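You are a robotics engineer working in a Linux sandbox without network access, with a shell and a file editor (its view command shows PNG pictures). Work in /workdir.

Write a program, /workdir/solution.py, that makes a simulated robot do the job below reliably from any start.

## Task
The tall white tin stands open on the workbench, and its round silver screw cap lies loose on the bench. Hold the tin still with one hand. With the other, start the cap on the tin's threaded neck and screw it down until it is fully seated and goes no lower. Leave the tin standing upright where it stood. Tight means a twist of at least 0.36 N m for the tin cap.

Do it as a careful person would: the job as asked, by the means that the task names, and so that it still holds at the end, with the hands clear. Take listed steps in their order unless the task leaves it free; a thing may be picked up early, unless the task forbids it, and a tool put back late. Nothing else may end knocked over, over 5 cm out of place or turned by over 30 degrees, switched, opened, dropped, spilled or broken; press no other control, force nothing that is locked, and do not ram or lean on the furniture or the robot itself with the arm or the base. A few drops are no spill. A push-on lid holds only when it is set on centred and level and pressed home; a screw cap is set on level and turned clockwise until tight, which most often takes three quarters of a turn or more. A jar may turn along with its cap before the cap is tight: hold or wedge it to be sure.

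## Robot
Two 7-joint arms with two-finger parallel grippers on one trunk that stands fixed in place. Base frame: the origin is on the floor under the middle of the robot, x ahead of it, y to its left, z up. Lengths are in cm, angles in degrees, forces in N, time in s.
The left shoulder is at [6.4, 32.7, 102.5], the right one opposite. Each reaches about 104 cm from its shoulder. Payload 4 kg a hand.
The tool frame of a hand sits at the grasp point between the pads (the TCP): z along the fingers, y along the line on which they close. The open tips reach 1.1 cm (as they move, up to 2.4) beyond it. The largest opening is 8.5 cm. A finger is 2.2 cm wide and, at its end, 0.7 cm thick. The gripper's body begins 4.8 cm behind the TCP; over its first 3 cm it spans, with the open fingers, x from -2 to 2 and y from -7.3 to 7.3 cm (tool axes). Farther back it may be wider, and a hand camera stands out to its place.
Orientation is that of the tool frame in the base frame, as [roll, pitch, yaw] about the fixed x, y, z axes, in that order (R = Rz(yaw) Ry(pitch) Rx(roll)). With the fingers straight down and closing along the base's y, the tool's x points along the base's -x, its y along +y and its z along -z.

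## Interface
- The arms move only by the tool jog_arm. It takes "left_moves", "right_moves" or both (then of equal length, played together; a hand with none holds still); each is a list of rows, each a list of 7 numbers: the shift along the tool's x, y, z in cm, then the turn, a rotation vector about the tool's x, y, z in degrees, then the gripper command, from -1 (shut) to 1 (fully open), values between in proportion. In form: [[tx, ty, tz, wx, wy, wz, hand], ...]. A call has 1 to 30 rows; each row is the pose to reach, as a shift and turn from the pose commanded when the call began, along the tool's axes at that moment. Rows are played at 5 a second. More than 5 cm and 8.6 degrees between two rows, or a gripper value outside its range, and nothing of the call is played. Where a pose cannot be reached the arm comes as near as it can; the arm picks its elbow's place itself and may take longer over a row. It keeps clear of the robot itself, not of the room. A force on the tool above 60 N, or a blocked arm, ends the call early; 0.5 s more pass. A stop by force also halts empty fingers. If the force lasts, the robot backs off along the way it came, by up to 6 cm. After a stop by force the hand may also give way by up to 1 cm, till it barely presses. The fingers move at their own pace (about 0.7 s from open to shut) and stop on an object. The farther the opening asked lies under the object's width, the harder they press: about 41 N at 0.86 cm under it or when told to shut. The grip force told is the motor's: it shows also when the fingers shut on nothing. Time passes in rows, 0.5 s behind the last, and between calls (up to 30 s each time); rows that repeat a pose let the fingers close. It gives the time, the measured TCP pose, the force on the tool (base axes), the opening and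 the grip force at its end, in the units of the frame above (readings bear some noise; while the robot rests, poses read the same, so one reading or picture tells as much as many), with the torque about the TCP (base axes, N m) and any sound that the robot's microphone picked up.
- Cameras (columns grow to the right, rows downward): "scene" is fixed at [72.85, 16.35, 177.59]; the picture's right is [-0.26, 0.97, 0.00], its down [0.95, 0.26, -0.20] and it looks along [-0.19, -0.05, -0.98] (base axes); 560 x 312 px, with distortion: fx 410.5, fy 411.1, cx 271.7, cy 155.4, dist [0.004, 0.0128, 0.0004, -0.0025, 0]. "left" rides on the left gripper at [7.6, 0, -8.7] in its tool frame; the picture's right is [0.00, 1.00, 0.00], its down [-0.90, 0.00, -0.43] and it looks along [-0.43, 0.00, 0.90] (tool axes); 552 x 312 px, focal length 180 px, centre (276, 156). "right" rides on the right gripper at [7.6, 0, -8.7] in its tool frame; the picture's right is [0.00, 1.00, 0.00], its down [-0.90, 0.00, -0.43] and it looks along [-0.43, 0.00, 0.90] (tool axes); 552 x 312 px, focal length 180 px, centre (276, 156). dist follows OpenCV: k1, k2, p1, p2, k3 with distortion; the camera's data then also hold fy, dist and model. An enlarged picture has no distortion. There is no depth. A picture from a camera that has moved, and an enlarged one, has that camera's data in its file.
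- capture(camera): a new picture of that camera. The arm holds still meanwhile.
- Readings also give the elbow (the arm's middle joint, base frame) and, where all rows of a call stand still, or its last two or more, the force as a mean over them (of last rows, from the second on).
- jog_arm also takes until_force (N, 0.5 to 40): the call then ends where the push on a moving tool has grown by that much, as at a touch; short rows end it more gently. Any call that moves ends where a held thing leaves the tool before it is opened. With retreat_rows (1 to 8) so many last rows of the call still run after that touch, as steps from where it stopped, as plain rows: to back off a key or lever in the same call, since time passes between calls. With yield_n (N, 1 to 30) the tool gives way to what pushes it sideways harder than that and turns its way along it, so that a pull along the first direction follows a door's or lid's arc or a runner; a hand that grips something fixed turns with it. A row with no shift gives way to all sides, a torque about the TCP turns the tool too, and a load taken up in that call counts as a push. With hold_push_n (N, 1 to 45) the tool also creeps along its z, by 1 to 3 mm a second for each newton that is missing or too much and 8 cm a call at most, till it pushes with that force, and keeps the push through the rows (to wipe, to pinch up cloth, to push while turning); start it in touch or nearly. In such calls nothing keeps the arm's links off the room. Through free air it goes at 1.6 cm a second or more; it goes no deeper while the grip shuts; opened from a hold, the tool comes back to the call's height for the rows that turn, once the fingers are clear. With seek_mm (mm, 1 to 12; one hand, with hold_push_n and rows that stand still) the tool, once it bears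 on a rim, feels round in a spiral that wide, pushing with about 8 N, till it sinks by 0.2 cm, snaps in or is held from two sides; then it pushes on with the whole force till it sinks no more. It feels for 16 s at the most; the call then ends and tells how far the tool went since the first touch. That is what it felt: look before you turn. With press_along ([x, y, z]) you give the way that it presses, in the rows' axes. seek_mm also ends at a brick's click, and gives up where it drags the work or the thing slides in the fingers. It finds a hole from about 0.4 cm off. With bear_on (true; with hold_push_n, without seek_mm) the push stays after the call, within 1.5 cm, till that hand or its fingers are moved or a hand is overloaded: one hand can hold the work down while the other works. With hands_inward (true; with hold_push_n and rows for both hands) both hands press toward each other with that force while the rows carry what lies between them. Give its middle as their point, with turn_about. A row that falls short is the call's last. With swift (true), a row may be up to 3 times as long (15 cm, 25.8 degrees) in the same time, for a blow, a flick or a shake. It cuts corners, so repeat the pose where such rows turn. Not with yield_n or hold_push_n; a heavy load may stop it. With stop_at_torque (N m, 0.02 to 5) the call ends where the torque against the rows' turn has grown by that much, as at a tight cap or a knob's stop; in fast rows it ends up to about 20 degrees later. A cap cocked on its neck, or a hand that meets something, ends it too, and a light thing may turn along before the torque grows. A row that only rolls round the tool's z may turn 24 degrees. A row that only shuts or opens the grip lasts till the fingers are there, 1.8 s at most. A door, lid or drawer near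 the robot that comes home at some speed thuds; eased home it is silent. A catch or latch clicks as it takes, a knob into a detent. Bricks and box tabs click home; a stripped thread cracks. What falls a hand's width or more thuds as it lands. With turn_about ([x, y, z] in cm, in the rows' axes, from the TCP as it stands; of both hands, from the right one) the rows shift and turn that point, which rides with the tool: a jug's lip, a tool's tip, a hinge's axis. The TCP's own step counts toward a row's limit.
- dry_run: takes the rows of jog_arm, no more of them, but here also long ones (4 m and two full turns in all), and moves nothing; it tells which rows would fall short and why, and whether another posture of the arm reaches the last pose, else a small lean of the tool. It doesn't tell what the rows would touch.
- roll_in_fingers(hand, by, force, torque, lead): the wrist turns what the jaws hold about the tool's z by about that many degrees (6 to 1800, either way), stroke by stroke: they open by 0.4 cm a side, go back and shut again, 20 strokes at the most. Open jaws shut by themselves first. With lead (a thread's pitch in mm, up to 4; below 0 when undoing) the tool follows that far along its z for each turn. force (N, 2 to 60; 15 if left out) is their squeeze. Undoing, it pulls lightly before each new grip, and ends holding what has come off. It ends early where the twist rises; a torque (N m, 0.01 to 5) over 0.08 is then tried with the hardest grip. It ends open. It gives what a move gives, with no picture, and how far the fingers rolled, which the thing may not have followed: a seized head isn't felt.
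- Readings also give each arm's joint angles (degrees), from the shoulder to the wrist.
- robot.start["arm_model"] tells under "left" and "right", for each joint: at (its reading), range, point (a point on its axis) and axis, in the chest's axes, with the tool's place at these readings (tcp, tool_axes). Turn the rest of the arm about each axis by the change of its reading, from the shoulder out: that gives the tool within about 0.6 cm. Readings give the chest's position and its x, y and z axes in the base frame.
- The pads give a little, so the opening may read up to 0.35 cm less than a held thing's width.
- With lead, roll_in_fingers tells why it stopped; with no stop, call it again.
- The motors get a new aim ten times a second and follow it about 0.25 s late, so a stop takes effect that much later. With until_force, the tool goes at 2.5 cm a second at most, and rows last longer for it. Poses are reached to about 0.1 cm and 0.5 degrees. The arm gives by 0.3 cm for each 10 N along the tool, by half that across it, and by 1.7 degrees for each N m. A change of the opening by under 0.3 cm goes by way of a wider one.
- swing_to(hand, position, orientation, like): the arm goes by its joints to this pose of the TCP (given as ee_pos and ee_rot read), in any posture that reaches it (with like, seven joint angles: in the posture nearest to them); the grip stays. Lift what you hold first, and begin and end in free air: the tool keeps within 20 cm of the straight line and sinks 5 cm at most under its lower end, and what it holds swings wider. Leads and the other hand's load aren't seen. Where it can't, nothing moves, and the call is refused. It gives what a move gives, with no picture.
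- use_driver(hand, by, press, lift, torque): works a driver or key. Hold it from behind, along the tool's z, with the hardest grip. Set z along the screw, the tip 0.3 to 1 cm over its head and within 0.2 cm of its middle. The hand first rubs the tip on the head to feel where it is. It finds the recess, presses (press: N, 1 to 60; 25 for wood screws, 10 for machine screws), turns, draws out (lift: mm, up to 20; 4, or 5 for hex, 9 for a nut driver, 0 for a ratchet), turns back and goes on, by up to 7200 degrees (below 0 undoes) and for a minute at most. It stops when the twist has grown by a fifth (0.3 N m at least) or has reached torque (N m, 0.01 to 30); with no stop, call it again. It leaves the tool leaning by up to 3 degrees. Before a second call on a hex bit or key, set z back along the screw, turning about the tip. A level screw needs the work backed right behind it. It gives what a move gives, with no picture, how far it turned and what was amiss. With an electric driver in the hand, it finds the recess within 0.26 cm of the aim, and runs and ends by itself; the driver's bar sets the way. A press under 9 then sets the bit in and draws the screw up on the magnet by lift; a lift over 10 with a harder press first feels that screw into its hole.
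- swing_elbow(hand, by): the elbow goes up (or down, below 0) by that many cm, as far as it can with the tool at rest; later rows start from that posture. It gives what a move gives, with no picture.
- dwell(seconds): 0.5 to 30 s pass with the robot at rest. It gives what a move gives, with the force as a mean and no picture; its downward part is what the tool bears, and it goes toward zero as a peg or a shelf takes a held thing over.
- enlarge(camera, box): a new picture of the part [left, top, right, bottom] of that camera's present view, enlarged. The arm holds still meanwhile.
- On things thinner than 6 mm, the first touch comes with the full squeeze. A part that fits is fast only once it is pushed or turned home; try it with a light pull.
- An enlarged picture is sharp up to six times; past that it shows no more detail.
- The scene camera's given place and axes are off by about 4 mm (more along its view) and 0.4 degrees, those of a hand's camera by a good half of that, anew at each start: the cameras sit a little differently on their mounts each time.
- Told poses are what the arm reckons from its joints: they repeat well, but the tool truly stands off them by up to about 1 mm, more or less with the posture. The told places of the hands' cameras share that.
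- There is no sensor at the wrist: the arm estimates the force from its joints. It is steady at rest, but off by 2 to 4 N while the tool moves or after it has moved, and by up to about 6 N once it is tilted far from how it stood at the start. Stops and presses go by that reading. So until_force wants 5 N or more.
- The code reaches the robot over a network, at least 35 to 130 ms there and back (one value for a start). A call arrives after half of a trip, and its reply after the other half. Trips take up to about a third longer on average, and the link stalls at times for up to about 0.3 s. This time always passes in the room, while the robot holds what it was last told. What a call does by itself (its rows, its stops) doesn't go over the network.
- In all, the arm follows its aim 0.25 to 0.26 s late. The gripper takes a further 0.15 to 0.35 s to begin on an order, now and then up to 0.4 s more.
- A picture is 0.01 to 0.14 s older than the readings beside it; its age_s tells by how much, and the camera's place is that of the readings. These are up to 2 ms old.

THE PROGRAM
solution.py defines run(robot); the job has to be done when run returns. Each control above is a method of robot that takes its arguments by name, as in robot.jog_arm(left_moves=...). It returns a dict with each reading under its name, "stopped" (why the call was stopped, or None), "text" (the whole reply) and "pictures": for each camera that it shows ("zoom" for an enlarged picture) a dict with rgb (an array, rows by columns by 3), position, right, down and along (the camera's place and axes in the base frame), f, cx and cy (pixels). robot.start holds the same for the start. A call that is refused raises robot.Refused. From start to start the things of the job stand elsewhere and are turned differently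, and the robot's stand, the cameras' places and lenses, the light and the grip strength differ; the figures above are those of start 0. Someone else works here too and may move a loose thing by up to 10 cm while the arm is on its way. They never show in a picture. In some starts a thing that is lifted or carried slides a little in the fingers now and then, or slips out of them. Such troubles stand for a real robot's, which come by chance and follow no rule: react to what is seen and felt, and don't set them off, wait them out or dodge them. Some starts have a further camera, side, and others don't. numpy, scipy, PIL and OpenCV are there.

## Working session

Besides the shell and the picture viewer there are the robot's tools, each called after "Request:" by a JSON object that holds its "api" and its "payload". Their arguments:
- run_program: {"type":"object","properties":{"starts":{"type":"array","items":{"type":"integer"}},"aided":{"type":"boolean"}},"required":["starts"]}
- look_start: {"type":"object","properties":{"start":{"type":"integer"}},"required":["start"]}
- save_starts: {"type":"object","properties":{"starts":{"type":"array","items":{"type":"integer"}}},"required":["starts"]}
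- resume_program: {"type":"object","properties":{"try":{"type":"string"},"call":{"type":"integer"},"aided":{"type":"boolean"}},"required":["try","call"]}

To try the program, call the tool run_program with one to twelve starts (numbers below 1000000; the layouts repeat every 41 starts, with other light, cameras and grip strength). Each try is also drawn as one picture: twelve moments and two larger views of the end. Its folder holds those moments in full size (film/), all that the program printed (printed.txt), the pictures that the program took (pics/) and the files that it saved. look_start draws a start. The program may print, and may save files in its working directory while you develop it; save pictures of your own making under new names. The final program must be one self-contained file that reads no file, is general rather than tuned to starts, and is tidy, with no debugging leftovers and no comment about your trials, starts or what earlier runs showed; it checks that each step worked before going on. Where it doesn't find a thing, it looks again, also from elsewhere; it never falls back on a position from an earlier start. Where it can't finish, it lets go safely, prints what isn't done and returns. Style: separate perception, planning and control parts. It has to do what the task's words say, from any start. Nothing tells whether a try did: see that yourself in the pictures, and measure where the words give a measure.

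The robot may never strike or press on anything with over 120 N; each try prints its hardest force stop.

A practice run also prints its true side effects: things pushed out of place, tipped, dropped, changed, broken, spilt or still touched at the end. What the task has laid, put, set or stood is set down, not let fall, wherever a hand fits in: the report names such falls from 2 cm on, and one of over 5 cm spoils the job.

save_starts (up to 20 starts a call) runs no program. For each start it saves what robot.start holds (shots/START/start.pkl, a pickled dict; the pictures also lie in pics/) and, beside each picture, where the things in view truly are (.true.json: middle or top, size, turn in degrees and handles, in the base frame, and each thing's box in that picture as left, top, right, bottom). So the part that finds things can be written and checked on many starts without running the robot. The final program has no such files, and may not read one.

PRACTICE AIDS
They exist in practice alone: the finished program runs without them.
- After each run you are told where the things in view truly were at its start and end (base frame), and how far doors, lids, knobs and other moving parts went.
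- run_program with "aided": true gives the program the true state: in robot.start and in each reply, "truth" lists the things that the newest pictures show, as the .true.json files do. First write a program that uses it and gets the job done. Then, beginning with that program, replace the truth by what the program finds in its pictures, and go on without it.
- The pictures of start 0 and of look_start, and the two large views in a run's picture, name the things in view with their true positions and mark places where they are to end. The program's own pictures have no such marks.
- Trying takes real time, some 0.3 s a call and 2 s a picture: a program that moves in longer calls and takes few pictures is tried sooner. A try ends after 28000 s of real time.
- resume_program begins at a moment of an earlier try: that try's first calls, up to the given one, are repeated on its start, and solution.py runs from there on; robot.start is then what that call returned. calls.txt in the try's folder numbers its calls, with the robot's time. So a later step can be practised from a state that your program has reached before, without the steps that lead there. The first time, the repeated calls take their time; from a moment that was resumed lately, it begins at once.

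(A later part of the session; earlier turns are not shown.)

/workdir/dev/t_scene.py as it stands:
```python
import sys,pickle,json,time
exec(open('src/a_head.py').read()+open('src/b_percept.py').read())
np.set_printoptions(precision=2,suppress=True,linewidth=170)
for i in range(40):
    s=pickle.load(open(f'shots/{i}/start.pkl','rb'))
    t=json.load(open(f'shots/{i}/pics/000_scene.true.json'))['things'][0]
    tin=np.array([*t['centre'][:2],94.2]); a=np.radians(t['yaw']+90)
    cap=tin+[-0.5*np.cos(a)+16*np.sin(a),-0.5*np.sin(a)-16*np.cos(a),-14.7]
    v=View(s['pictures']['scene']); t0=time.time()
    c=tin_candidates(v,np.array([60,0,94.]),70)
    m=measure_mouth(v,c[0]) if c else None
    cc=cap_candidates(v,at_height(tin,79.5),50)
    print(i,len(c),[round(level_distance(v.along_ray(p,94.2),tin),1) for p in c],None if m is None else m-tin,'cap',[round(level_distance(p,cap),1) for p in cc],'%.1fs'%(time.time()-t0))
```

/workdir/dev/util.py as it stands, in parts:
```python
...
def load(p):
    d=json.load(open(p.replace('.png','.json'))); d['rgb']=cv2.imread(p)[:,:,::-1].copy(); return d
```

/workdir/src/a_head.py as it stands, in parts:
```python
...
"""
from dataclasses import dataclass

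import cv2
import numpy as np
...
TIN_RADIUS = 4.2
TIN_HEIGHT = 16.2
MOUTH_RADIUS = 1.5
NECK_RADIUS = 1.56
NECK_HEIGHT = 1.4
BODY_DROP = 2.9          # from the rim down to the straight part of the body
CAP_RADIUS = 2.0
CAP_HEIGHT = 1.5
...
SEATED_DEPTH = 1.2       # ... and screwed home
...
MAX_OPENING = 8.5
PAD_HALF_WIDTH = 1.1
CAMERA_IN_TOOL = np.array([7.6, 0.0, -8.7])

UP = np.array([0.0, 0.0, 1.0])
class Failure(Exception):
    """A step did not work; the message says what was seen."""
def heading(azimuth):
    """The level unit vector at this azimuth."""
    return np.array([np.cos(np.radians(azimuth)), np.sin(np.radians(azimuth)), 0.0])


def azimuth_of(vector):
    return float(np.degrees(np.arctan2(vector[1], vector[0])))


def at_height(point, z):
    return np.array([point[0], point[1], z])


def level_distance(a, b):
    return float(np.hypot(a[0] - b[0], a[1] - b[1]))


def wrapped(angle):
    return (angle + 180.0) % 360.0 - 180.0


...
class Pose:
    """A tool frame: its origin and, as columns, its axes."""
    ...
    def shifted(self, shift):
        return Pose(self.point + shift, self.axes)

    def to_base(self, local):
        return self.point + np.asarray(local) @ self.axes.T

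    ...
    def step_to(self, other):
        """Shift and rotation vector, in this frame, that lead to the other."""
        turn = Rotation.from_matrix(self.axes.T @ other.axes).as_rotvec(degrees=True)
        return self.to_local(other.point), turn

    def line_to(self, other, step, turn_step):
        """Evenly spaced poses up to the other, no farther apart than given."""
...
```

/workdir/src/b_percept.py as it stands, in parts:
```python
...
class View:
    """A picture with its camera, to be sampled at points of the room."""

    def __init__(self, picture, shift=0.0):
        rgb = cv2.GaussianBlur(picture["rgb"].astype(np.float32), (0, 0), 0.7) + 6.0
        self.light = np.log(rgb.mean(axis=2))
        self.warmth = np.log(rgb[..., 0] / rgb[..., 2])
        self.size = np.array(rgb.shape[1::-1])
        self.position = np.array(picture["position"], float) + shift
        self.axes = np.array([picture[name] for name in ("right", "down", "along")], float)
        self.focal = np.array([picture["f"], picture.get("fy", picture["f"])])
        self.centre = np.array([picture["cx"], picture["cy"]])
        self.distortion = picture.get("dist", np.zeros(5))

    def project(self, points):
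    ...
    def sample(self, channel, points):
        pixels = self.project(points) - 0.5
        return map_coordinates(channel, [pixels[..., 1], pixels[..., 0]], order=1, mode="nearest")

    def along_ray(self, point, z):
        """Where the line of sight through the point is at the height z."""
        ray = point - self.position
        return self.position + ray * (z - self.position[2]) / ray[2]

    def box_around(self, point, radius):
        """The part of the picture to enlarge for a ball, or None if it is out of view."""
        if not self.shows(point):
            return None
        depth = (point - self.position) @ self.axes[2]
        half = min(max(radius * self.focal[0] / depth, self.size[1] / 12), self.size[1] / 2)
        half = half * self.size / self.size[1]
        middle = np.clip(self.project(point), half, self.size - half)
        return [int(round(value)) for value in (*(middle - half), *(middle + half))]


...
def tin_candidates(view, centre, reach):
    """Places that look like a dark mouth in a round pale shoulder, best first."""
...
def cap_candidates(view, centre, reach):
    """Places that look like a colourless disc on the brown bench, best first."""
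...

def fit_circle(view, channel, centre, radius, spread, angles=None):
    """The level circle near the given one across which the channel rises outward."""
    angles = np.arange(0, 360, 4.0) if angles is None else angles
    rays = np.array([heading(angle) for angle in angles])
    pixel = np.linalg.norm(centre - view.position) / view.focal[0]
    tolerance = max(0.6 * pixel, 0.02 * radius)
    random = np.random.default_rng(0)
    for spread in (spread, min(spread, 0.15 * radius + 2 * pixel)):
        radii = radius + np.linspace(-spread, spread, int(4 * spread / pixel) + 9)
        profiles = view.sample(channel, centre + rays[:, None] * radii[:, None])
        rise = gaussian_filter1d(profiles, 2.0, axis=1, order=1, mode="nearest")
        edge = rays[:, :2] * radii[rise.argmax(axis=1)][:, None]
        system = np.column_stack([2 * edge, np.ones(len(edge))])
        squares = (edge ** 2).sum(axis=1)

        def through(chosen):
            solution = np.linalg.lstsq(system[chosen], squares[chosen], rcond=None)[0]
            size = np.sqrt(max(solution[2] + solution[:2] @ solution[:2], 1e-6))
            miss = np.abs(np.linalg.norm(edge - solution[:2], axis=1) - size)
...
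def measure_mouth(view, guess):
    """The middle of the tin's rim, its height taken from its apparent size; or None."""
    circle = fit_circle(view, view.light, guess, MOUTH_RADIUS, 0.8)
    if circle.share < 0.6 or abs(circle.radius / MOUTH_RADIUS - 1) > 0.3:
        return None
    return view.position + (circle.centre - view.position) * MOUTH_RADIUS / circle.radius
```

View /workdir/dev/t.png

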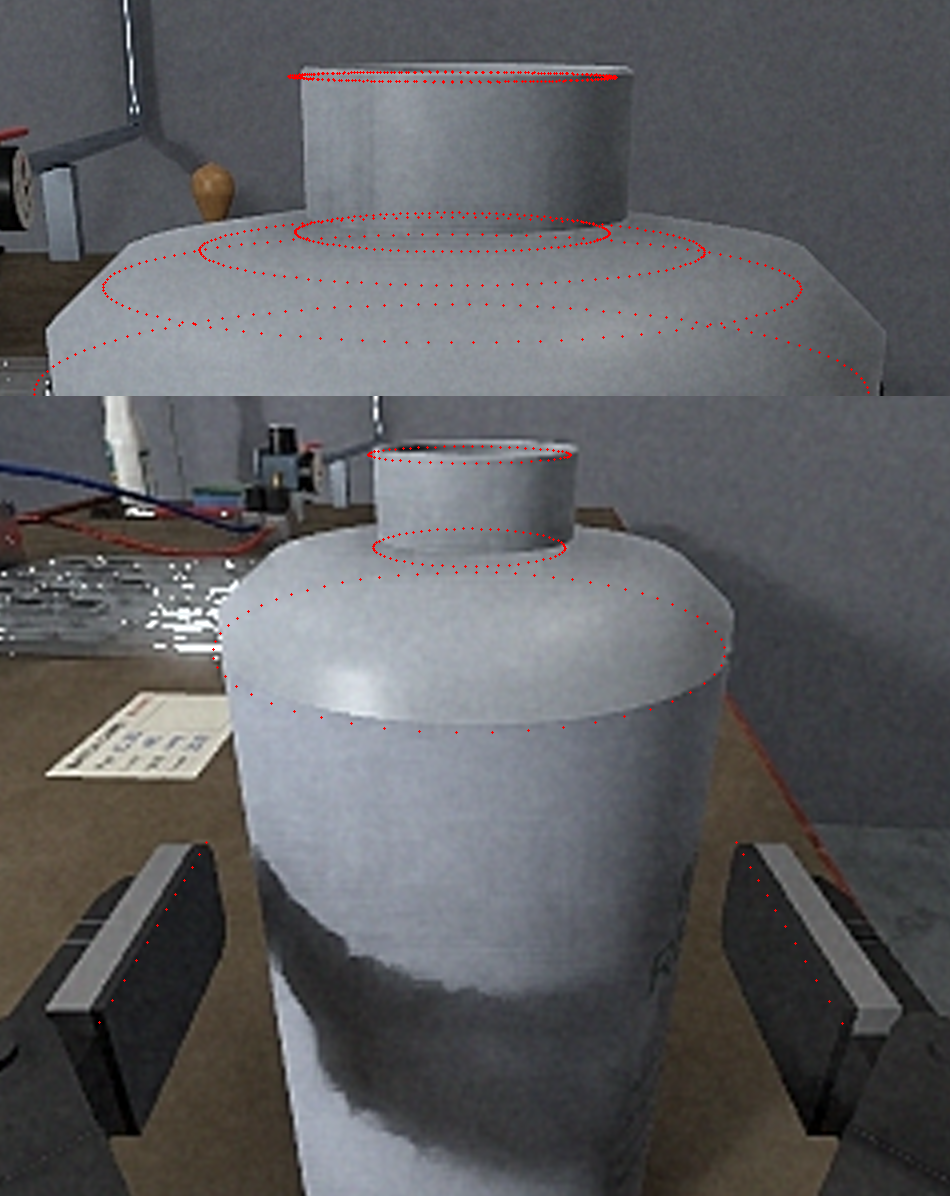

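```bash
cd /workdir; python3 - <<'E'
s=open('src/a_head.py').read()
s=s.replace("""NECK_RADIUS = 1.56
NECK_HEIGHT = 1.4
BODY_DROP = 2.9          # from the rim down to the straight part of the body
""","""NECK_PROFILE = ((1.55, 0.0), (1.55, -1.4))          # (radius, height over the rim)
BODY_PROFILE = ((3.3, -1.55), (TIN_RADIUS, -2.3), (TIN_RADIUS, -TIN_HEIGHT))
""")
s=s.replace("CAMERA_IN_TOOL = np.array([7.6, 0.0, -8.7])\n","")
s=s.replace("from dataclasses import dataclass\n","from dataclasses import dataclass\nfrom itertools import product\n")
open('src/a_head.py','w').write(s)
s=open('src/b_percept.py').read()
s=s.replace("""        self.light = np.log(rgb.mean(axis=2))
""","""        self.grey = rgb.mean(axis=2)
        self.light = np.log(self.grey)
""")
s=s.replace("def __init__(self, picture, shift=0.0):","def __init__(self, picture):").replace("""np.array(picture["position"], float) + shift""","""np.array(picture["position"], float)""")
s=s.replace("fit_circle(view, view.light, guess, MOUTH_RADIUS, 0.8)","fit_circle(view, view.grey, guess, MOUTH_RADIUS, 0.8)")
s=s.replace("""    def along_ray(""","""    def pixel_size(self, point):
        return float((point - self.position) @ self.axes[2] / self.focal[0])

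    def along_ray(""")
s=s.replace("""        depth = (point - self.position) @ self.axes[2]
        half = min(max(radius * self.focal[0] / depth, self.size[1] / 12), self.size[1] / 2)
        half = half * self.size / self.size[1]
""","""        half = self.size * np.clip(radius / self.pixel_size(point) / self.size[1], 1 / 12, 1 / 2)
""")
s=s.replace("    pixel = np.linalg.norm(centre - view.position) / view.focal[0]\n","    pixel = view.pixel_size(centre)\n")
s+='''def measure_cap(view, guess, spread=0.9, angles=None):
    """The middle of the cap's top against the bench, at the height of the guess; or None."""
    circle = fit_circle(view, view.warmth, guess, CAP_RADIUS, spread, angles)
    if circle.share < 0.5 or abs(circle.radius / CAP_RADIUS - 1) > 0.15:
        return None
    return circle.centre


def tin_outline(view, mouth):
    """Points along the tin's outline in this view, and the outward normals there."""
    points, normals = [], []
    for profile in (NECK_PROFILE, BODY_PROFILE):
        rings = np.array([mouth + radius * heading(angle) + z * UP
                          for radius, z in profile for angle in range(0, 360, 10)])
        hull = rings[cv2.convexHull(view.project(rings).astype(np.float32),
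                                    returnPoints=False)[:, 0]]
        for a, b in zip(hull, np.roll(hull, -1, axis=0)):
            normal = np.cross(b - a, a - view.position)
            normal *= np.sign(normal @ (a - rings.mean(axis=0))) / np.linalg.norm(normal)
            count = max(1, round(np.linalg.norm(b - a) / 0.35))
            points += [a + (b - a) * (index + 0.5) / count for index in range(count)]
            normals += [normal] * count
    points, normals = np.array(points), np.array(normals)
    above_palm = view.project(points)[:, 1] < 0.8 * view.size[1]
    return points[above_palm], normals[above_palm]


def measure_tin(view, guess, reach):
    """The middle of the tin's rim, from its outline in a hand's side view; or None."""
    mouth, step, count = np.array(guess, float), reach / 6, 6
    while step > 0.012:
        points, normals = tin_outline(view, mouth)
        if len(points) < 40:
            return None
        shifts = step * np.array(list(product(range(-count, count + 1), repeat=3)))
        places = points + shifts[:, None]
        across = normals * max(0.7 * step, view.pixel_size(mouth))
        grey = [view.sample(view.grey, places + k * across) for k in (1, -1, -3)]
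        warmth = [view.sample(view.warmth, places + k * across) for k in (1, -1, -3)]
        white = np.median(grey[2], axis=1, keepdims=True)
        edge, inside = (np.sqrt(np.minimum(np.abs(grey[k] - grey[k + 1]) / white
                                           + np.abs(warmth[k] - warmth[k + 1]), 0.8))
                        for k in (0, 1))
        best = (edge - 0.7 * inside).mean(axis=1).argmax()
        mouth, step, count = mouth + shifts[best], step / 2, 3
    share = np.mean((edge[best] > 0.22) & (edge[best] > inside[best]))
    print("DBG tin", mouth.round(2), round(share, 2))
    return mouth if share > 0.6 else None


def sideways_error(view, tool, opening):
    """How far along the tool's y the hand's camera shows its own pads out of place."""
    offsets = np.arange(-0.9, 0.9, 0.01)
    errors = []
    for side in (-1, 1):
        local = np.array([[[PAD_HALF_WIDTH, side * opening / 2 + offset, z]
                           for z in np.linspace(-2.0, 0.3, 16)] for offset in offsets])
        profile = view.sample(view.grey, tool.to_base(local)).mean(axis=1)
        errors.append(offsets[(side * gaussian_filter1d(profile, 4.0, order=1)).argmax()])
    print("DBG pads", np.round(errors, 2))
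    return float(np.mean(errors))


'''
open('src/b_percept.py','w').write(s)
E
cat > src/c_plan.py <<'E'
# ================================================================ planning

HOLD_DROP = 6.7          # the holding hand under the rim: its camera then sees the neck
HOLD_STANDOFF = 17.0
SWING_RISE = 18.0        # over the rim, where a hand may turn about freely
PAD_CLEARANCE = 0.2      # the pads end this far above the cap's lower edge
PICK_OPENING = 6.8
REGRIP_OPENING = 5.4
LOOK_RISE = 3.0          # of the pads over the cap's or the neck's top, for a close look
CARRY_RISE = 3.0         # of the cap's lower edge over the rim
TILTS = (40.0, 50.0, 60.0, 25.0)
LONGEST_STROKE = 90.0
SHORTEST_STROKE = 50.0


def hand_axes(azimuth, tilt):
    """Fingers leaning from straight down toward the azimuth, closing level, camera on top."""
    return Rotation.from_euler("xyz", [180.0, -tilt, azimuth], degrees=True).as_matrix()


def tip_reach(opening):
    """How far the finger tips reach beyond the TCP: they swing on a parallelogram."""
    return float(np.sqrt(5.71 ** 2 - (3.76 - (MAX_OPENING - opening) / 2) ** 2) - 3.2)


def pad_corner(opening):
    """The lowest corner of a leaning hand's pads, in the tool frame."""
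    return np.array([-PAD_HALF_WIDTH, 0.0, tip_reach(opening)])


def cap_grasp(cap_bottom, azimuth, tilt):
    """The pose that holds a level cap whose lower edge has its middle at this point."""
    axes = hand_axes(azimuth, tilt)
    return Pose(cap_bottom + PAD_CLEARANCE * UP - axes @ pad_corner(2 * CAP_RADIUS), axes)


def tin_grasp(mouth, azimuth, standoff=0.0):
    return Pose(mouth - HOLD_DROP * UP - standoff * heading(azimuth), hand_axes(azimuth, 90.0))


def hand_balls(tool, opening):
    """Balls (x, y, z, radius) that enclose a gripper with its camera and wrist."""
    half, tip = opening / 2, tip_reach(opening)
    local = [(0, 0, -9, 4.0), (7.6, 0, -9.7, 2.3)] + [(0, 0, z, 4.8) for z in (-15, -20, -25, -31)]
    for side in (-1, 1):
        local += [(0, side * (half + 0.2), tip - 1.0, 1.2), (0, side * (half + 0.8), tip - 3.5, 1.6),
                  (0, side * (half + 1.2), -5.0, 2.2), (5.5, side * 2.5, -16, 3.0)]
    local = np.array(local, float)
    return np.column_stack([tool.to_base(local[:, :3]), local[:, 3]])


def tin_balls(mouth):
    body = [(*(mouth - drop * UP), TIN_RADIUS) for drop in np.arange(5.5, TIN_HEIGHT, 1.5)]
    shoulder = [(*(mouth + 2.9 * heading(angle) - 2.8 * UP), 1.4) for angle in range(0, 360, 30)]
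    return np.array(body + shoulder + [(*(mouth - 1.4 * UP), 1.7)])


def gap(balls, others):
    if len(others) == 0:
        return np.inf
    distance = np.linalg.norm(balls[:, None, :3] - others[None, :, :3], axis=2)
    return float((distance - balls[:, None, 3] - others[None, :, 3]).min())


class Arm:
    """Kinematics of one arm, built from the model that the robot gives."""

    def __init__(self, start, side):
        model = start["arm_model"][side]
        chest = Pose(np.array(start["chest position"]), np.array(start["chest axes"]).T)
        self.side = side
        self.rest = np.array(model["at"])
        self.points = chest.to_base(model["point"])
        self.axes = np.array(model["axis"]) @ chest.axes.T
        self.tool = Pose(chest.to_base(model["tcp"]), chest.axes @ np.array(model["tool_axes"]).T)
        self.shoulder = at_height(self.points[0], self.points[1][2])
        margins = np.array([[6, -6]] * 3 + [[18, -6]] + [[6, -6]] * 3)
        self.lowest, self.highest = (np.array(model["range"]) + margins).T

    def forward(self, joints):
        """The tool's pose, and a point and the direction of each joint's axis."""
        turns = Rotation.from_rotvec(self.axes * (joints - self.rest)[:, None], degrees=True)
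        frame, points, axes = Pose(np.zeros(3), np.eye(3)), [], []
        for point, axis, turn in zip(self.points, self.axes, turns.as_matrix()):
            points.append(frame.to_base(point))
            axes.append(frame.axes @ axis)
            frame = Pose(points[-1] - frame.axes @ turn @ point, frame.axes @ turn)
        tool = Pose(frame.to_base(self.tool.point), frame.axes @ self.tool.axes)
        return tool, np.array(points), np.array(axes)

    def solve(self, pose, joints):
        """Joint angles near the given ones that reach the pose with room to spare, or None."""
        for _ in range(40):
            tool, points, axes = self.forward(joints)
            shift, turn = tool.step_to(pose)
            error = np.concatenate([tool.axes @ shift / 30, tool.axes @ np.radians(turn)])
            if np.linalg.norm(error) < 2e-3:
                return joints
            jacobian = np.vstack([np.cross(axes, tool.point - points).T / 30, axes.T])
            step = jacobian.T @ np.linalg.solve(jacobian @ jacobian.T + 0.003 * np.eye(6), error)
            step *= min(1.0, 0.4 / np.abs(step).max())
            joints = np.clip(joints + np.degrees(step), self.lowest, self.highest)
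        return None

    def posture(self, pose):
        """An elbow-up posture for the pose, or None."""
        to_wrist = pose.to_base([0, 0, -31.0]) - self.shoulder
        base = azimuth_of(to_wrist) * np.sign(self.axes[0][2])
        for bend in (40.0, -40.0):
            joints = self.solve(pose, np.array([base, 45.0, 0.0, 85.0, 0.0, bend, 0.0]))
            if joints is not None and abs(joints[4]) < 120 and abs(joints[6]) < 120:
                return joints
        return None

    def balls(self, joints, opening):
        tool, points, _ = self.forward(joints)
        links = np.vstack([np.linspace(points[1], points[3], 7), np.linspace(points[3], points[5], 6)])
        return np.vstack([hand_balls(tool, opening), np.column_stack([links, np.full(len(links), 5.0)])])

    def follow(self, joints, corners, opening, obstacles=(), room=1.0):
        """The posture after straight moves through the poses; None if out of reach or not clear."""
        for corner in corners:
            for pose in self.forward(joints)[0].line_to(corner, 3.0, 10.0):
                before, joints = joints, self.solve(pose, joints)
                if joints is None or np.abs(joints - before).max() > 40:
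                    return None
                if gap(self.balls(joints, opening), obstacles) < room:
                    return None
        return joints


@dataclass
class HoldPlan:
    azimuth: float
    entry: Pose              # high behind the tin
    posture: np.ndarray      # at the entry
    balls: np.ndarray        # the arm as it holds the tin


@dataclass
class TurnPlan:
    tilt: float
    first: float             # the strokes run clockwise, from this azimuth ...
    last: float              # ... down to this one
    entry: Pose
    posture: np.ndarray

    @property
    def middle(self):
        return (self.first + self.last) / 2


def plan_holds(arm, other, mouth):
    """Ways for the arm to grip the tin, coming in from the side away from the other arm."""
    straight = azimuth_of(mouth - arm.shoulder)
    away = np.sign(wrapped(straight - azimuth_of(mouth - other.shoulder)))
    for swing in (25, 35, 15, 45, 5, 60):
        azimuth = straight + away * swing
        low = tin_grasp(mouth, azimuth, HOLD_STANDOFF)
        entry = Pose(at_height(low.point, mouth[2] + SWING_RISE), low.axes)
        posture = arm.posture(entry)
        if posture is not None:
            holding = arm.follow(posture, [low, tin_grasp(mouth, azimuth)], MAX_OPENING)
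            if holding is not None:
                yield HoldPlan(azimuth, entry, posture, arm.balls(holding, MAX_OPENING))


def plan_turn(arm, mouth, tilt, holder_balls):
    """The longest stroke round the neck at this tilt that stays clear of the other arm; or None."""
    straight = azimuth_of(mouth - arm.shoulder)

    def reached(joints, azimuth):
        corners = [cap_grasp(mouth + rise * UP, azimuth, tilt) for rise in (CARRY_RISE, -SEATED_DEPTH)]
        return arm.follow(joints, corners, REGRIP_OPENING, holder_balls, 0.5)

    for middle in straight + np.array([0, 20, -20, 40, -40, 60, -60, 80, -80]):
        above = cap_grasp(mouth + LOOK_RISE * UP, middle, tilt)
        entry = Pose(at_height(above.point - 14 * heading(middle), mouth[2] + SWING_RISE), above.axes)
        posture = arm.posture(entry)
        joints = None if posture is None else reached(posture, middle)
        if joints is None:
            continue
        ends, open_ends = {1: (middle, joints), -1: (middle, joints)}, [1, -1]
        while open_ends and ends[1][0] - ends[-1][0] < LONGEST_STROKE:
            way = open_ends.pop(0)
            azimuth = ends[way][0] + 10 * way
            joints = reached(ends[way][1], azimuth)
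            if joints is not None:
                ends[way] = (azimuth, joints)
                open_ends.append(way)
        if ends[1][0] - ends[-1][0] >= SHORTEST_STROKE:
            return TurnPlan(tilt, ends[1][0], ends[-1][0], entry, posture)
    return None


def pick_route(cap_bottom, mouth, azimuth, tilt):
    """Poses high over the cap, just over it, and round it."""
    high = at_height(cap_bottom - 5 * heading(azimuth), mouth[2] + CARRY_RISE)
    low = cap_bottom + (CAP_HEIGHT + LOOK_RISE) * UP
    return [cap_grasp(point, azimuth, tilt) for point in (high, low, cap_bottom)]


def plan_pick(arm, joints, cap_bottom, mouth, tilt, holder_balls):
    """The azimuth from which the cap can be picked, clear of the tin and its holder; or None."""
    obstacles = np.vstack([tin_balls(mouth), holder_balls])
    straight = azimuth_of(cap_bottom - arm.shoulder)
    for room, swing in product((2.0, 0.7), sorted(range(-120, 121, 15), key=abs)):
        route = pick_route(cap_bottom, mouth, straight + swing, tilt)
        high = arm.follow(joints, route[:1], PICK_OPENING, obstacles, 0.5)
        if high is not None and arm.follow(high, route[1:], PICK_OPENING, obstacles, room) is not None:
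            return straight + swing
    return None


def plan_cap_work(arm, mouth, cap_bottom, holder_balls):
    """A turning plan at a tilt that also serves to pick the cap; or None."""
    for tilt in TILTS:
        turn = plan_turn(arm, mouth, tilt, holder_balls)
        if turn is not None:
            above = cap_grasp(mouth + CARRY_RISE * UP, turn.middle, tilt)
            joints = arm.follow(turn.posture, [above], PICK_OPENING)
            if joints is not None and plan_pick(arm, joints, cap_bottom, mouth, tilt, holder_balls) is not None:
                return turn
    return None


def plan_job(arms, mouth, cap_bottom):
    """Which arm holds and which turns, and how: (holder, turner, hold plan, turn plan)."""
    def nearer_to_cap(arm):
        return level_distance(arm.shoulder, cap_bottom) - level_distance(arm.shoulder, mouth)

    first, second = sorted(arms, key=nearer_to_cap)
    for turner, holder in ((first, second), (second, first)):
        for hold in plan_holds(holder, turner, mouth):
            turn = plan_cap_work(turner, mouth, cap_bottom, hold.balls)
            if turn is not None:
                return holder.side, turner.side, hold, turn
    raise Failure("the arms cannot reach both the tin and the cap")


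E
cat > dev/t_plan.py <<'E'
import sys,pickle,json,time
exec(open('src/a_head.py').read()+open('src/b_percept.py').read()+open('src/c_plan.py').read())
np.set_printoptions(precision=0,suppress=True,linewidth=170)
seen=set()
for i in range(40):
    s=pickle.load(open(f'shots/{i}/start.pkl','rb'))
    t=json.load(open(f'shots/{i}/pics/000_scene.true.json'))['things'][0]
    key=tuple(np.round(t['centre'][:2]))
    if key in seen: continue
    seen.add(key)
    tin=np.array([*t['centre'][:2],94.2]); a=np.radians(t['yaw']+90)
    cap=tin+[-0.5*np.cos(a)+16*np.sin(a),-0.5*np.sin(a)-16*np.cos(a),-16.2]
    arms=[Arm(s,'left'),Arm(s,'right')]; t0=time.time()
    h,tu,hold,turn=plan_job(arms,tin,cap)
    arm=arms[tu=='right']
    j=arm.follow(turn.posture,[cap_grasp(tin+3*UP,turn.middle,turn.tilt)],6.8)
    pk=plan_pick(arm,j,cap,tin,turn.tilt,hold.balls)
    print(i,tin[:2],h,'hold %.0f'%hold.azimuth,hold.posture,'tilt',turn.tilt,'%.0f..%.0f'%(turn.first,turn.last),turn.posture,'pick %.0f (%.0f)'%(pk,azimuth_of(cap-arm.shoulder)),'%.1fs'%(time.time()-t0))
E
python3 dev/t_plan.py; python3 dev/t_scene.py | awk '{print}' | cut -c1-150 | head -8
```

```text
0 [71. 13.] left hold -42 [-71.  71. -92. 127.  21. -16.  51.] tilt 40.0 85..-5 [35. 20. -0. 81.  0. 39.  0.] pick 24 (24) 0.1s
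1 [68. 10.] left hold -46 [-70.  71. -93. 130.  19. -16.  53.] tilt 40.0 85..-5 [34. 13. -1. 90.  0. 36.  0.] pick 23 (23) 0.1s
3 [71. -8.] left hold -57 [-44.  71. -87. 114.  25. -15.  47.] tilt 40.0 71..-19 [20.  7. -1. 99. -0. 35.  0.] pick 10 (10) 0.1s
4 [71.  6.] left hold -48 [-62.  70. -90. 124.  22. -16.  50.] tilt 40.0 81..-9 [30. 15. -0. 89.  0. 37.  0.] pick 20 (20) 0.1s
5 [ 50. -36.] left hold -83 [-13.  72. -86. 106.  26. -12.  46.] tilt 40.0 96..6 [-84. -22. -19. 121. -48.  78.  91.] pick -9 (-24) 0.1s
6 [68.  2.] left hold -51 [-61.  70. -91. 126.  21. -16.  51.] tilt 40.0 80..-10 [29.  8. -1. 97. -0. 35.  0.] pick 18 (18) 0.1s
10 [78.  6.] left hold -46 [-55.  71. -87. 114.  25. -15.  47.] tilt 40.0 68..-12 [28. 23. -0. 77. -0. 40.  0.] pick 18 (18) 0.1s
12 [68. 17.] left hold -40 [-80.  71. -95. 133.  17. -16.  55.] tilt 40.0 89..-1 [38. 19. -0. 83.  0. 38.  0.] pick 28 (28) 0.1s
13 [71. -1.] left hold -53 [-53.  70. -89. 119.  24. -16.  48.] tilt 40.0 76..-14 [25. 10. -1. 94.  0. 35.  0.] pick 15 (15) 0.1s
15 [ 44. -41.] left hold -88 [ -6.  73. -86. 103.  27. -11.  46.] tilt 40.0 -42..-132 [ 100.  -11.   43.  113.   45.   91. -115.] pick -2 (-32) 0.3s
16 [64.  6.] left hold -50 [-69.  71. -95. 132.  18. -16.  54.] tilt 40.0 84..-6 [33.  7. -1. 98. -0. 35.  0.] pick 22 (22) 0.1s
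23 [75. -5.] left hold -54 [-46.  71. -87. 112.  26. -14.  47.] tilt 40.0 72..-18 [22. 13. -1. 92.  0. 36.  0.] pick 12 (12) 0.1s
24 [75. 17.] left hold -38 [-71.  70. -90. 124.  22. -16.  50.] tilt 40.0 66..6 [36. 27. -0. 71. -0. 42.  0.] pick 26 (26) 0.1s
25 [75.  2.] left hold -49 [-54.  70. -88. 117.  24. -15.  48.] tilt 40.0 77..-13 [27. 17. -0. 86.  0. 37.  0.] pick 17 (17) 0.1s
26 [64. 13.] left hold -44 [-79.  72. -97. 135.  15. -14.  57.] tilt 40.0 88..-2 [38. 12. -1. 92.  0. 36.  0.] pick 27 (27) 0.1s
38 [64. -1.] left hold -55 [-59.  71. -92. 128.  20. -16.  52.] tilt 40.0 79..-11 [ 28.   2.  -1. 104.  -0.  34.   0.] pick 16 (16) 0.1s
0 3 [0.7, 0.4, 1.0] [-0.44  0.43 -3.11] cap [0.8, 61.9] 1.1s
1 3 [0.5, 0.5, 0.6] [ 0.14 -0.51 -1.65] cap [0.7, 61.8] 1.0s
2 8 [0.3, 0.2, 55.4, 0.3, 54.7, 52.8, 52.8, 54.3] [-0.12  0.57 -3.65] cap [0.3, 61.8, 60.1] 1.0s
3 7 [0.6, 0.4, 0.5, 54.2, 54.3, 52.2, 52.2] [-0.01  0.16 -4.87] cap [0.6, 38.5, 72.8] 1.0s
4 8 [0.4, 0.6, 0.4, 57.2, 56.8, 54.7, 54.9, 56.5] [-0.31  0.64 -3.9 ] cap [0.5, 61.2] 1.0s
5 3 [0.3, 0.1, 0.3] [-0.53 -0.21 -4.3 ] cap [0.2] 1.0s
6 3 [0.4, 0.5, 0.2] [-0.23 -0.47 -3.12] cap [0.6, 59.8] 1.0s
7 3 [0.5, 0.4, 0.6] [-0.17  0.19 -2.52] cap [0.2, 61.8, 60.1] 1.0s
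```

```bash
cd /workdir; python3 - <<'E'
s=open('src/c_plan.py').read()
a=s.index("    def posture(self, pose):"); b=s.index("    def balls(self")
s=s[:a]+'''    def posture(self, pose):
        """A posture for the pose with the elbow high and the wrist not wound up, or None."""
        base = azimuth_of(pose.to_base([0, 0, -31.0]) - self.shoulder) * np.sign(self.axes[0][2])
        seeds = [np.array([base, 35.0, 0.0, 95.0, twist, bend, -twist / 2])
                 for twist, bend in product((0.0, 60.0, -60.0), (45.0, -45.0))]
        found = [joints for joints in (self.solve(pose, seed) for seed in seeds) if joints is not None]
        found = [joints for joints in found if abs(joints[4]) < 120 and abs(joints[6]) < 120]
        return max(found, key=lambda joints: self.forward(joints)[1][3][2], default=None)

'''+s[b:]
s=s.replace('''def plan_turn(arm, mouth, tilt, holder_balls):
    """The longest stroke round the neck at this tilt that stays clear of the other arm; or None."""
    straight = azimuth_of(mouth - arm.shoulder)

    def reached(joints, azimuth):
        corners = [cap_grasp(mouth + rise * UP, azimuth, tilt) for rise in (CARRY_RISE, -SEATED_DEPTH)]
        return arm.follow(joints, corners, REGRIP_OPENING, holder_balls, 0.5)

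    for middle in straight + np.array([0, 20, -20, 40, -40, 60, -60, 80, -80]):
''','''def plan_turn(arm, mouth, tilt, hold):
    """The longest stroke round the neck at this tilt that stays clear of the holding arm; or None."""
    straight = azimuth_of(mouth - arm.shoulder)
    away = np.sign(wrapped(straight - hold.azimuth))

    def reached(joints, azimuth):
        if abs(wrapped(azimuth - hold.azimuth)) < 35:
            return None
        corners = [cap_grasp(mouth + rise * UP, azimuth, tilt) for rise in (CARRY_RISE, -SEATED_DEPTH)]
        return arm.follow(joints, corners, REGRIP_OPENING, hold.balls, 0.5)

    for middle in straight + away * np.array([0, 20, 40, -20, 60, 80]):
''')
s=s.replace("def plan_pick(arm, joints, cap_bottom, mouth, tilt, holder_balls):","def plan_pick(arm, joints, cap_bottom, mouth, tilt, hold):").replace("np.vstack([tin_balls(mouth), holder_balls])","np.vstack([tin_balls(mouth), hold.balls])")
s=s.replace("def plan_cap_work(arm, mouth, cap_bottom, holder_balls):","def plan_cap_work(arm, mouth, cap_bottom, hold):").replace("plan_turn(arm, mouth, tilt, holder_balls)","plan_turn(arm, mouth, tilt, hold)").replace("mouth, tilt, holder_balls) is not","mouth, tilt, hold) is not").replace("cap_bottom, hold.balls)","cap_bottom, hold)")
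s=s.replace("""    for tilt in TILTS:
""","""    near = level_distance(arm.shoulder, mouth) < 52
    for tilt in (25.0, 40.0, 50.0) if near else (40.0, 50.0, 60.0, 25.0):
""").replace("TILTS = (40.0, 50.0, 60.0, 25.0)\n","")
open('src/c_plan.py','w').write(s)

s=open('src/b_percept.py').read()
s=s.replace('''def fit_circle(view, channel, centre, radius, spread, angles=None):
    """The level circle near the given one across which the channel rises outward."""
''','''def fit_circle(view, channel, centre, radius, spread, angles=None, wall=0.0):
    """The level circle near the given one across which the channel rises outward.

    With a wall under the circle, the outline on the camera's side is the wall's foot.
    """
''')
s=s.replace("""        profiles = view.sample(channel, centre + rays[:, None] * radii[:, None])
""","""        middles = centre - wall * np.outer(rays @ (view.position - centre) > radius, UP)
        profiles = view.sample(channel, middles[:, None] + rays[:, None] * radii[:, None])
""")
s=s.replace("CAP_RADIUS, spread, angles)","CAP_RADIUS, spread, angles, CAP_HEIGHT)")
open('src/b_percept.py','w').write(s)
E
sed -i 's/turn.tilt,hold.balls)/turn.tilt,hold)/' dev/t_plan.py; python3 dev/t_plan.py
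cat > src/d_control.py <<'E'
# ================================================================= control

class Hand:
    """Moves one hand through poses of the base frame and keeps its latest readings."""

    def __init__(self, robot, side, readings):
        self.robot, self.side, self.readings = robot, side, readings
        self.arm = Arm(robot.start, side)
        self.aim = self.pose
        self.opening = min(self.read("grip_width"), MAX_OPENING)

    def read(self, name):
        return self.readings[f"{self.side}_{name}"]

    @property
    def pose(self):
        axes = Rotation.from_euler("xyz", self.read("ee_rot"), degrees=True).as_matrix()
        return Pose(np.array(self.read("ee_pos")), axes)

    @property
    def joints(self):
        return np.array(self.read("joint angles"))

    def call(self, control, **arguments):
        try:
            reply = getattr(self.robot, control)(**arguments)
        except self.robot.Refused as refusal:
            raise Failure(f"{control} was refused: {refusal}") from refusal
        self.readings.update(reply)
        return reply

    def rest(self, seconds=0.5):
        """Come to rest; with no load on it, the tool then stands where it is aimed."""
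        self.call("dwell", seconds=seconds)
        self.aim = self.pose

    def play(self, poses, **stops):
        """Run through the poses.  Returns the pose at which a stop ended that, else None."""
        grip = 2 * self.opening / MAX_OPENING - 1
        for first in range(0, len(poses), 30):
            part = poses[first:first + 30]
            rows = [[*map(float, np.concatenate(self.aim.step_to(pose))), grip] for pose in part]
            if self.call("jog_arm", **{f"{self.side}_moves": rows}, **stops)["stopped"]:
                stopped_at = self.pose
                self.rest()
                return stopped_at
            self.aim = part[-1]
        return None

    def feel(self, target, step=0.15, force=6.0):
        """Go slowly toward the target.  Returns the pose at which it met something, else None."""
        return self.play(self.aim.line_to(target, step, 2.0) + [target] * 2, until_force=force)

    def go(self, *corners, step=2.5, turn_step=5.0):
        """Move through free air in straight lines, and make sure of arriving."""
        poses = []
        for corner in corners:
            poses += (poses[-1] if poses else self.aim).line_to(corner, step, turn_step)
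        for _ in range(3):
            if self.play(poses + poses[-1:] * 3) is not None:
                raise Failure(f"the {self.side} hand was stopped on its way")
            shift, turn = self.pose.step_to(corners[-1])
            if np.linalg.norm(shift) < 0.08 and np.linalg.norm(turn) < 0.6:
                return
            self.rest()
            poses = self.aim.line_to(corners[-1], step, turn_step)
        if np.linalg.norm(shift) > 0.4 or np.linalg.norm(turn) > 2.0:
            raise Failure(f"the {self.side} hand fell short by {np.linalg.norm(shift):.1f} cm")

    def swing(self, target, posture):
        """Rise to the target's height, then go there by the joints."""
        if self.aim.point[2] < target.point[2] - 2:
            for pull in (0.0, 8.0, 16.0):
                inward = pull * heading(azimuth_of(self.arm.shoulder - self.aim.point))
                raised = Pose(at_height(self.aim.point + inward, target.point[2]), self.aim.axes)
                if self.arm.follow(self.joints, [raised], self.opening) is not None:
                    self.go(raised)
                    break
        # Written out, since Euler angles of a level tool are not unique.
        orientation = [180.0, -float(np.degrees(np.arcsin(np.clip(target.axes[2, 0], -1, 1)))),
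                       azimuth_of(np.cross(UP, target.axes[:, 1]))]
        self.call("swing_to", hand=self.side, position=target.point.tolist(),
                  orientation=orientation, like=posture.tolist())
        self.rest()
        if np.linalg.norm(self.aim.point - target.point) > 1.0:
            raise Failure(f"the {self.side} hand did not reach its place")

    def grip(self, opening):
        """Set the fingers; 0 squeezes.  Returns the opening that they reach."""
        self.opening = opening
        self.play([self.aim] * 4)
        return self.read("grip_width")


def look(robot, camera):
    return View(robot.capture(camera=camera)["pictures"][camera])


def look_closer(robot, camera, view, point, radius):
    """An enlarged picture of a ball that the camera's present view shows, or None."""
    box = view.box_around(point, radius)
    return None if box is None else View(robot.enlarge(camera=camera, box=box)["pictures"]["zoom"])


E
cat > src/e_job.py <<'E'
# ================================================================= the job

class Job:
    def __init__(self, robot):
        self.robot = robot
        readings = dict(robot.start)
        self.hands = {side: Hand(robot, side, readings) for side in ("left", "right")}
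        self.workplace = np.array(robot.start["chest position"]) + [55.0, 0.0, -8.0]

    def survey(self):
        view = look(self.robot, "scene")
        for guess in tin_candidates(view, self.workplace, 70)[:4]:
            zoom = look_closer(self.robot, "scene", view, guess, 6)
            mouth = zoom and measure_mouth(zoom, guess)
            if mouth is not None:
                break
        else:
            raise Failure("no tin")
        for guess in cap_candidates(view, mouth - (TIN_HEIGHT - CAP_HEIGHT) * UP, 45):
            zoom = look_closer(self.robot, "scene", view, guess, 5)
            cap = zoom and measure_cap(zoom, guess)
            if cap is not None:
                break
        else:
            raise Failure("no cap")
        self.mouth, self.cap = mouth, cap - CAP_HEIGHT * UP
        print("DBG survey", self.mouth.round(2), self.cap.round(2))

    def plan(self):
        holder, turner, self.hold, self.turn = plan_job([hand.arm for hand in self.hands.values()], self.mouth, self.cap)
        self.holder, self.turner = self.hands[holder], self.hands[turner]

    def hold_tin(self):
        hand, azimuth = self.holder, self.hold.azimuth
        hand.swing(self.hold.entry, self.hold.posture)
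        mouth = self.mouth
        hand.go(tin_grasp(mouth + 3 * UP, azimuth, HOLD_STANDOFF))
        for standoff, reach in ((9.0, 4.5), (3.5, 1.2), (None, 0.8)):
            view = look(self.robot, hand.side)
            mouth = measure_tin(view, mouth, reach)
            if mouth is None:
                raise Failure("tin not seen")
            error = sideways_error(view, hand.pose, hand.read("grip_width")) * hand.pose.axes[:, 1]
            if standoff is not None:
                hand.go(tin_grasp(mouth - error, azimuth, standoff), step=1.5)
        mouth = mouth - error
        hand.go(tin_grasp(mouth, azimuth, 3.5), step=0.2)
        if hand.feel(tin_grasp(mouth, azimuth), 0.2, 10.0) is not None:
            raise Failure("bumped")
        width = hand.grip(0.0)
        print("DBG hold", mouth.round(2), width)
        if abs(width - 2 * TIN_RADIUS) > 0.6:
            raise Failure("tin not held")
        self.side_view = look(self.robot, hand.side)
        self.rim = measure_tin(self.side_view, mouth + error, 0.8)
        self.cap[2] = mouth[2] - TIN_HEIGHT
        self.mouth = mouth

    def locate_neck(self):
        hand, turn = self.turner, self.turn
        hand.swing(turn.entry, turn.posture)
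        system, seen = [], []
        for azimuth in (turn.first, turn.middle, turn.last):
            hand.go(cap_grasp(self.mouth + LOOK_RISE * UP, azimuth, turn.tilt))
            view = look(self.robot, hand.side)
            zoom = look_closer(self.robot, hand.side, view, self.mouth, 3)
            circle = fit_circle(zoom, zoom.grey, self.mouth, MOUTH_RADIUS, 0.8)
            print("DBG neck", circle, measure_mouth(zoom, self.mouth))
            seen += list(circle.centre[:2])
            system.append(np.column_stack([np.eye(2), heading(azimuth)[:2], heading(azimuth + 90)[:2]]))
        solution = np.linalg.lstsq(np.vstack(system), seen, rcond=None)[0]
        print("DBG neck fit", solution.round(2), (np.vstack(system) @ solution - seen).round(2))
        self.neck = np.append(solution[:2], self.mouth[2])
        self.bias = solution[2:]
        hand.go(cap_grasp(self.mouth + LOOK_RISE * UP, turn.middle, turn.tilt))

    def unbias(self, point, azimuth):
        return point - self.bias[0] * heading(azimuth) - self.bias[1] * heading(azimuth + 90)

    def pick_cap(self):
        hand, tilt = self.turner, self.turn.tilt
        azimuth = plan_pick(hand.arm, hand.joints, self.cap, self.mouth, tilt, self.hold)
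        hand.opening = PICK_OPENING
        hand.go(pick_route(self.cap, self.mouth, azimuth, tilt)[0])
        view = look(self.robot, hand.side)
        guess = cap_candidates(view, self.cap + CAP_HEIGHT * UP, 16)[0]
        cap = self.unbias(measure_cap(view, guess), azimuth) - CAP_HEIGHT * UP
        print("DBG cap high", cap.round(2))
        hand.go(*pick_route(cap, self.mouth, azimuth, tilt)[:2])
        view = look(self.robot, hand.side)
        zoom = look_closer(self.robot, hand.side, view, cap + CAP_HEIGHT * UP, 3.5)
        cap = self.unbias(measure_cap(zoom, cap + CAP_HEIGHT * UP), azimuth) - CAP_HEIGHT * UP
        print("DBG cap low", cap.round(2))
        grasp = cap_grasp(cap, azimuth, tilt)
        hand.go(grasp.shifted(0.7 * UP), step=1.0)
        touch = hand.feel(grasp.shifted(-1.8 * UP))
        cap[2] = touch.to_base(pad_corner(PICK_OPENING))[2]
        print("DBG bench", cap[2])
        grasp = cap_grasp(cap, azimuth, tilt)
        hand.go(grasp, step=0.3)
        width = hand.grip(0.0)
        print("DBG width", width, hand.read("grip_force"))
        self.neck[2] = cap[2] + TIN_HEIGHT
        view = look(self.robot, hand.side)
        self.box = view.box_around(cap + CAP_HEIGHT * UP, 3.0)
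        self.robot.enlarge(camera=hand.side, box=self.box)
        hand.go(pick_route(cap, self.mouth, azimuth, tilt)[1], step=1.0)
        hand.go(pick_route(cap, self.mouth, azimuth, tilt)[0], step=1.5)
        self.robot.enlarge(camera=hand.side, box=self.box)

    def set_cap(self):
        hand, turn = self.turner, self.turn
        side_on = self.hold.azimuth + 90 * np.sign(wrapped(turn.middle - self.hold.azimuth))
        side_on = np.clip(turn.middle + wrapped(side_on - turn.middle), turn.last, turn.first)
        hand.go(cap_grasp(self.neck + CARRY_RISE * UP, side_on, turn.tilt), step=1.5, turn_step=4)
        hand.go(cap_grasp(self.neck + 0.8 * UP, side_on, turn.tilt), step=1.0)
        self.robot.enlarge(camera=hand.side, box=self.box)
        look_closer(self.robot, self.holder.side, self.side_view, self.rim, 2.6)
        hand.go(cap_grasp(self.neck + 0.5 * UP, turn.first, turn.tilt), step=1.0, turn_step=4)
        touch = hand.feel(cap_grasp(self.neck - 1.5 * UP, turn.first, turn.tilt))
        depth = cap_grasp(self.neck, turn.first, turn.tilt).point[2] - touch.point[2]
        print("DBG depth", depth)
        look_closer(self.robot, self.holder.side, self.side_view, self.rim, 2.6)
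        if depth < 0.7:
            raise Failure("on the rim")
        self.depth = depth

    def twist(self, count):
        values = []
        for _ in range(count):
            self.turner.call("dwell", seconds=0.5)
            values.append([self.turner.read("moment")[2], -self.holder.read("moment")[2]])
        return np.mean(values, axis=0)

    def screw(self):
        hand, turn = self.turner, self.turn
        tight = 0
        for stroke in range(9):
            def pose(azimuth, press):
                return cap_grasp(self.neck - (self.depth + press) * UP, azimuth, turn.tilt)
            sweep = turn.first - turn.last
            poses = [pose(turn.first - sweep * k / 24, 0.1 + 0.1 * k / 24) for k in range(1, 25)]
            stop = hand.play(poses + poses[-1:] * 2, stop_at_torque=0.8)
            loaded = self.twist(3)
            azimuth = azimuth_of(hand.pose.axes[:, 0])
            depth = cap_grasp(self.neck, azimuth, turn.tilt).point[2] - hand.pose.point[2]
            force = hand.read("wrist_force")
            hand.grip(REGRIP_OPENING)
            free = self.twist(3)
            print("DBG stroke", stroke, stop is not None, round(azimuth), round(depth, 2), loaded.round(2), (loaded - free).round(2), force)
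            self.depth = min(depth, self.depth + 0.15)
            hand.rest()
            hand.go(*[pose(a, 0.0) for a in np.linspace(azimuth, turn.first, 5)], turn_step=7)
            look_closer(self.robot, self.holder.side, self.side_view, self.rim, 2.6)
            if stop is not None or (loaded - free).mean() > 0.4:
                tight += 1
                if tight == 2:
                    break
            hand.grip(0.0)

    def let_go(self):
        hand = self.turner
        hand.go(hand.aim.shifted(3 * UP), cap_grasp(self.neck + CARRY_RISE * UP, self.turn.middle, self.turn.tilt), self.turn.entry)
        look_closer(self.robot, self.holder.side, self.side_view, self.rim, 2.6)
        hand = self.holder
        hand.grip(MAX_OPENING)
        hand.rest()
        hand.go(hand.aim.shifted(-3.5 * hand.aim.axes[:, 2]), step=0.25)
        hand.go(hand.aim.shifted(-10 * hand.aim.axes[:, 2]))
        look(self.robot, hand.side)


def run(robot):
    job = Job(robot)
    job.survey()
    job.plan()
    job.hold_tin()
    job.locate_neck()
    job.pick_cap()
    job.set_cap()
    job.screw()
    job.let_go()
E
cat > dev/shim.py <<'E'


class _Spy:
    def __init__(s, r):
        s._r = r; s.start = r.start; s.Refused = r.Refused; s.log = open('spy.txt', 'w'); s.n = 0
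    def __getattr__(s, name):
        f = getattr(s._r, name)
        def g(**k):
            r = f(**k); s.n += 1
            tr = [(t['name'][:5], t['centre'], t['yaw'], t['tilt']) for t in r.get('truth', []) if t['name'] in ('tin cap', 'mould release tin')]
            side = k.get('hand') or ('left' if 'left_moves' in k else 'right')
            std = ('left_', 'right_', 'chest', 'clock')
            extra = [l for l in r['text'].split('\n') if not l.startswith(std) and 'joints allow' not in l]
            print(s.n, name, {a: b for a, b in k.items() if 'moves' not in a and a not in ('like', 'position', 'orientation')}, side if name in ('jog_arm', 'swing_to') else '', r.get('clock', ''),
                  *[r.get(side + '_' + x, '') for x in ('ee_pos', 'ee_rot', 'grip_width', 'joint angles', 'wrist_force')], tr, extra, file=s.log, flush=True)
            return r
        return g


_run = run


def run(robot):
    _run(_Spy(robot))
E
cat > dev/build.sh <<'E'
#!/bin/bash
cd /workdir
cat src/a_head.py src/b_percept.py src/c_plan.py src/d_control.py src/e_job.py > solution.py
[ "$1" = spy ] && cat dev/shim.py >> solution.py
python3 -m py_compile solution.py && wc -l solution.py
E
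chmod +x dev/build.sh; dev/build.sh spy
```

```text
0 [71. 13.] left hold -42 [-29.  26.  -8. 128.  67. -76. -22.] tilt 40.0 85..-5 [35. 20. -0. 81. -0. 39.  0.] pick 24 (24) 0.1s
1 [68. 10.] left hold -46 [-28.  25.  -8. 131.  69. -78. -21.] tilt 40.0 85..-5 [34. 13. -0. 90. -0. 36.  0.] pick 23 (23) 0.1s
3 [71. -8.] left hold -57 [ -4.  32.  -7. 115.  62. -69. -27.] tilt 40.0 71..-19 [20.  7. -0. 99. -0. 35.  0.] pick 10 (10) 0.1s
4 [71.  6.] left hold -48 [-20.  27.  -7. 125.  65. -74. -24.] tilt 40.0 81..-9 [31. 15. -0. 88. -0. 37.  0.] pick 20 (20) 0.1s
5 [ 50. -36.] left hold -83 [ 25.  35.  -6. 107.  60. -66. -30.] tilt 25.0 46..-44 [ -5. -21.  -0. 114.  -1.  62.   1.] pick -24 (-24) 0.1s
6 [68.  2.] left hold -51 [-18.  26.  -8. 127.  67. -76. -23.] tilt 40.0 80..-10 [29.  8. -0. 97. -0. 35.  0.] pick 18 (18) 0.1s
10 [78.  6.] left hold -46 [-16.  32.  -7. 115.  62. -69. -27.] tilt 40.0 68..-2 [28. 23.  0. 77. -0. 40.  0.] pick 18 (18) 0.1s
12 [68. 17.] left hold -40 [-37.  24.  -8. 134.  72. -79. -20.] tilt 40.0 89..-1 [39. 19. -0. 83. -0. 38.  0.] pick 28 (28) 0.1s
13 [71. -1.] left hold -53 [-12.  29.  -7. 121.  63. -72. -25.] tilt 40.0 76..-14 [26. 10. -0. 94. -0. 35.  0.] pick 15 (15) 0.1s
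15 [ 44. -41.] left hold -88 [ 31.  36.  -6. 104.  60. -64. -31.] tilt 25.0 38..-52 [-13. -27.  -0. 117.  -1.  66.   1.] pick -32 (-32) 0.1s
16 [64.  6.] left hold -50 [-26.  24.  -8. 134.  71. -79. -21.] tilt 40.0 84..-6 [33.  7. -0. 99. -0. 35.  0.] pick 22 (22) 0.1s
23 [75. -5.] left hold -54 [ -6.  33.  -7. 113.  61. -68. -28.] tilt 40.0 72..-18 [22. 13. -0. 91. -0. 36.  0.] pick 12 (12) 0.1s
24 [75. 17.] left hold -38 [-29.  27.  -7. 125.  65. -74. -24.] tilt 40.0 66..6 [36. 27.  0. 71. -0. 42.  0.] pick 26 (26) 0.1s
25 [75.  2.] left hold -49 [-14.  30.  -7. 118.  62. -71. -26.] tilt 40.0 77..-13 [27. 17. -0. 86. -0. 37.  0.] pick 17 (17) 0.1s
26 [64. 13.] left hold -54 [-41.  29. -11. 122.  88. -83. -29.] tilt 40.0 88..-2 [38. 12. -0. 92. -0. 36.  0.] pick 27 (27) 0.1s
38 [64. -1.] left hold -55 [-16.  25.  -8. 129.  68. -77. -22.] tilt 40.0 79..-11 [ 46.   2.  18. 104.  -2.  34.   2.] pick 16 (16) 0.1s
866 solution.py
```

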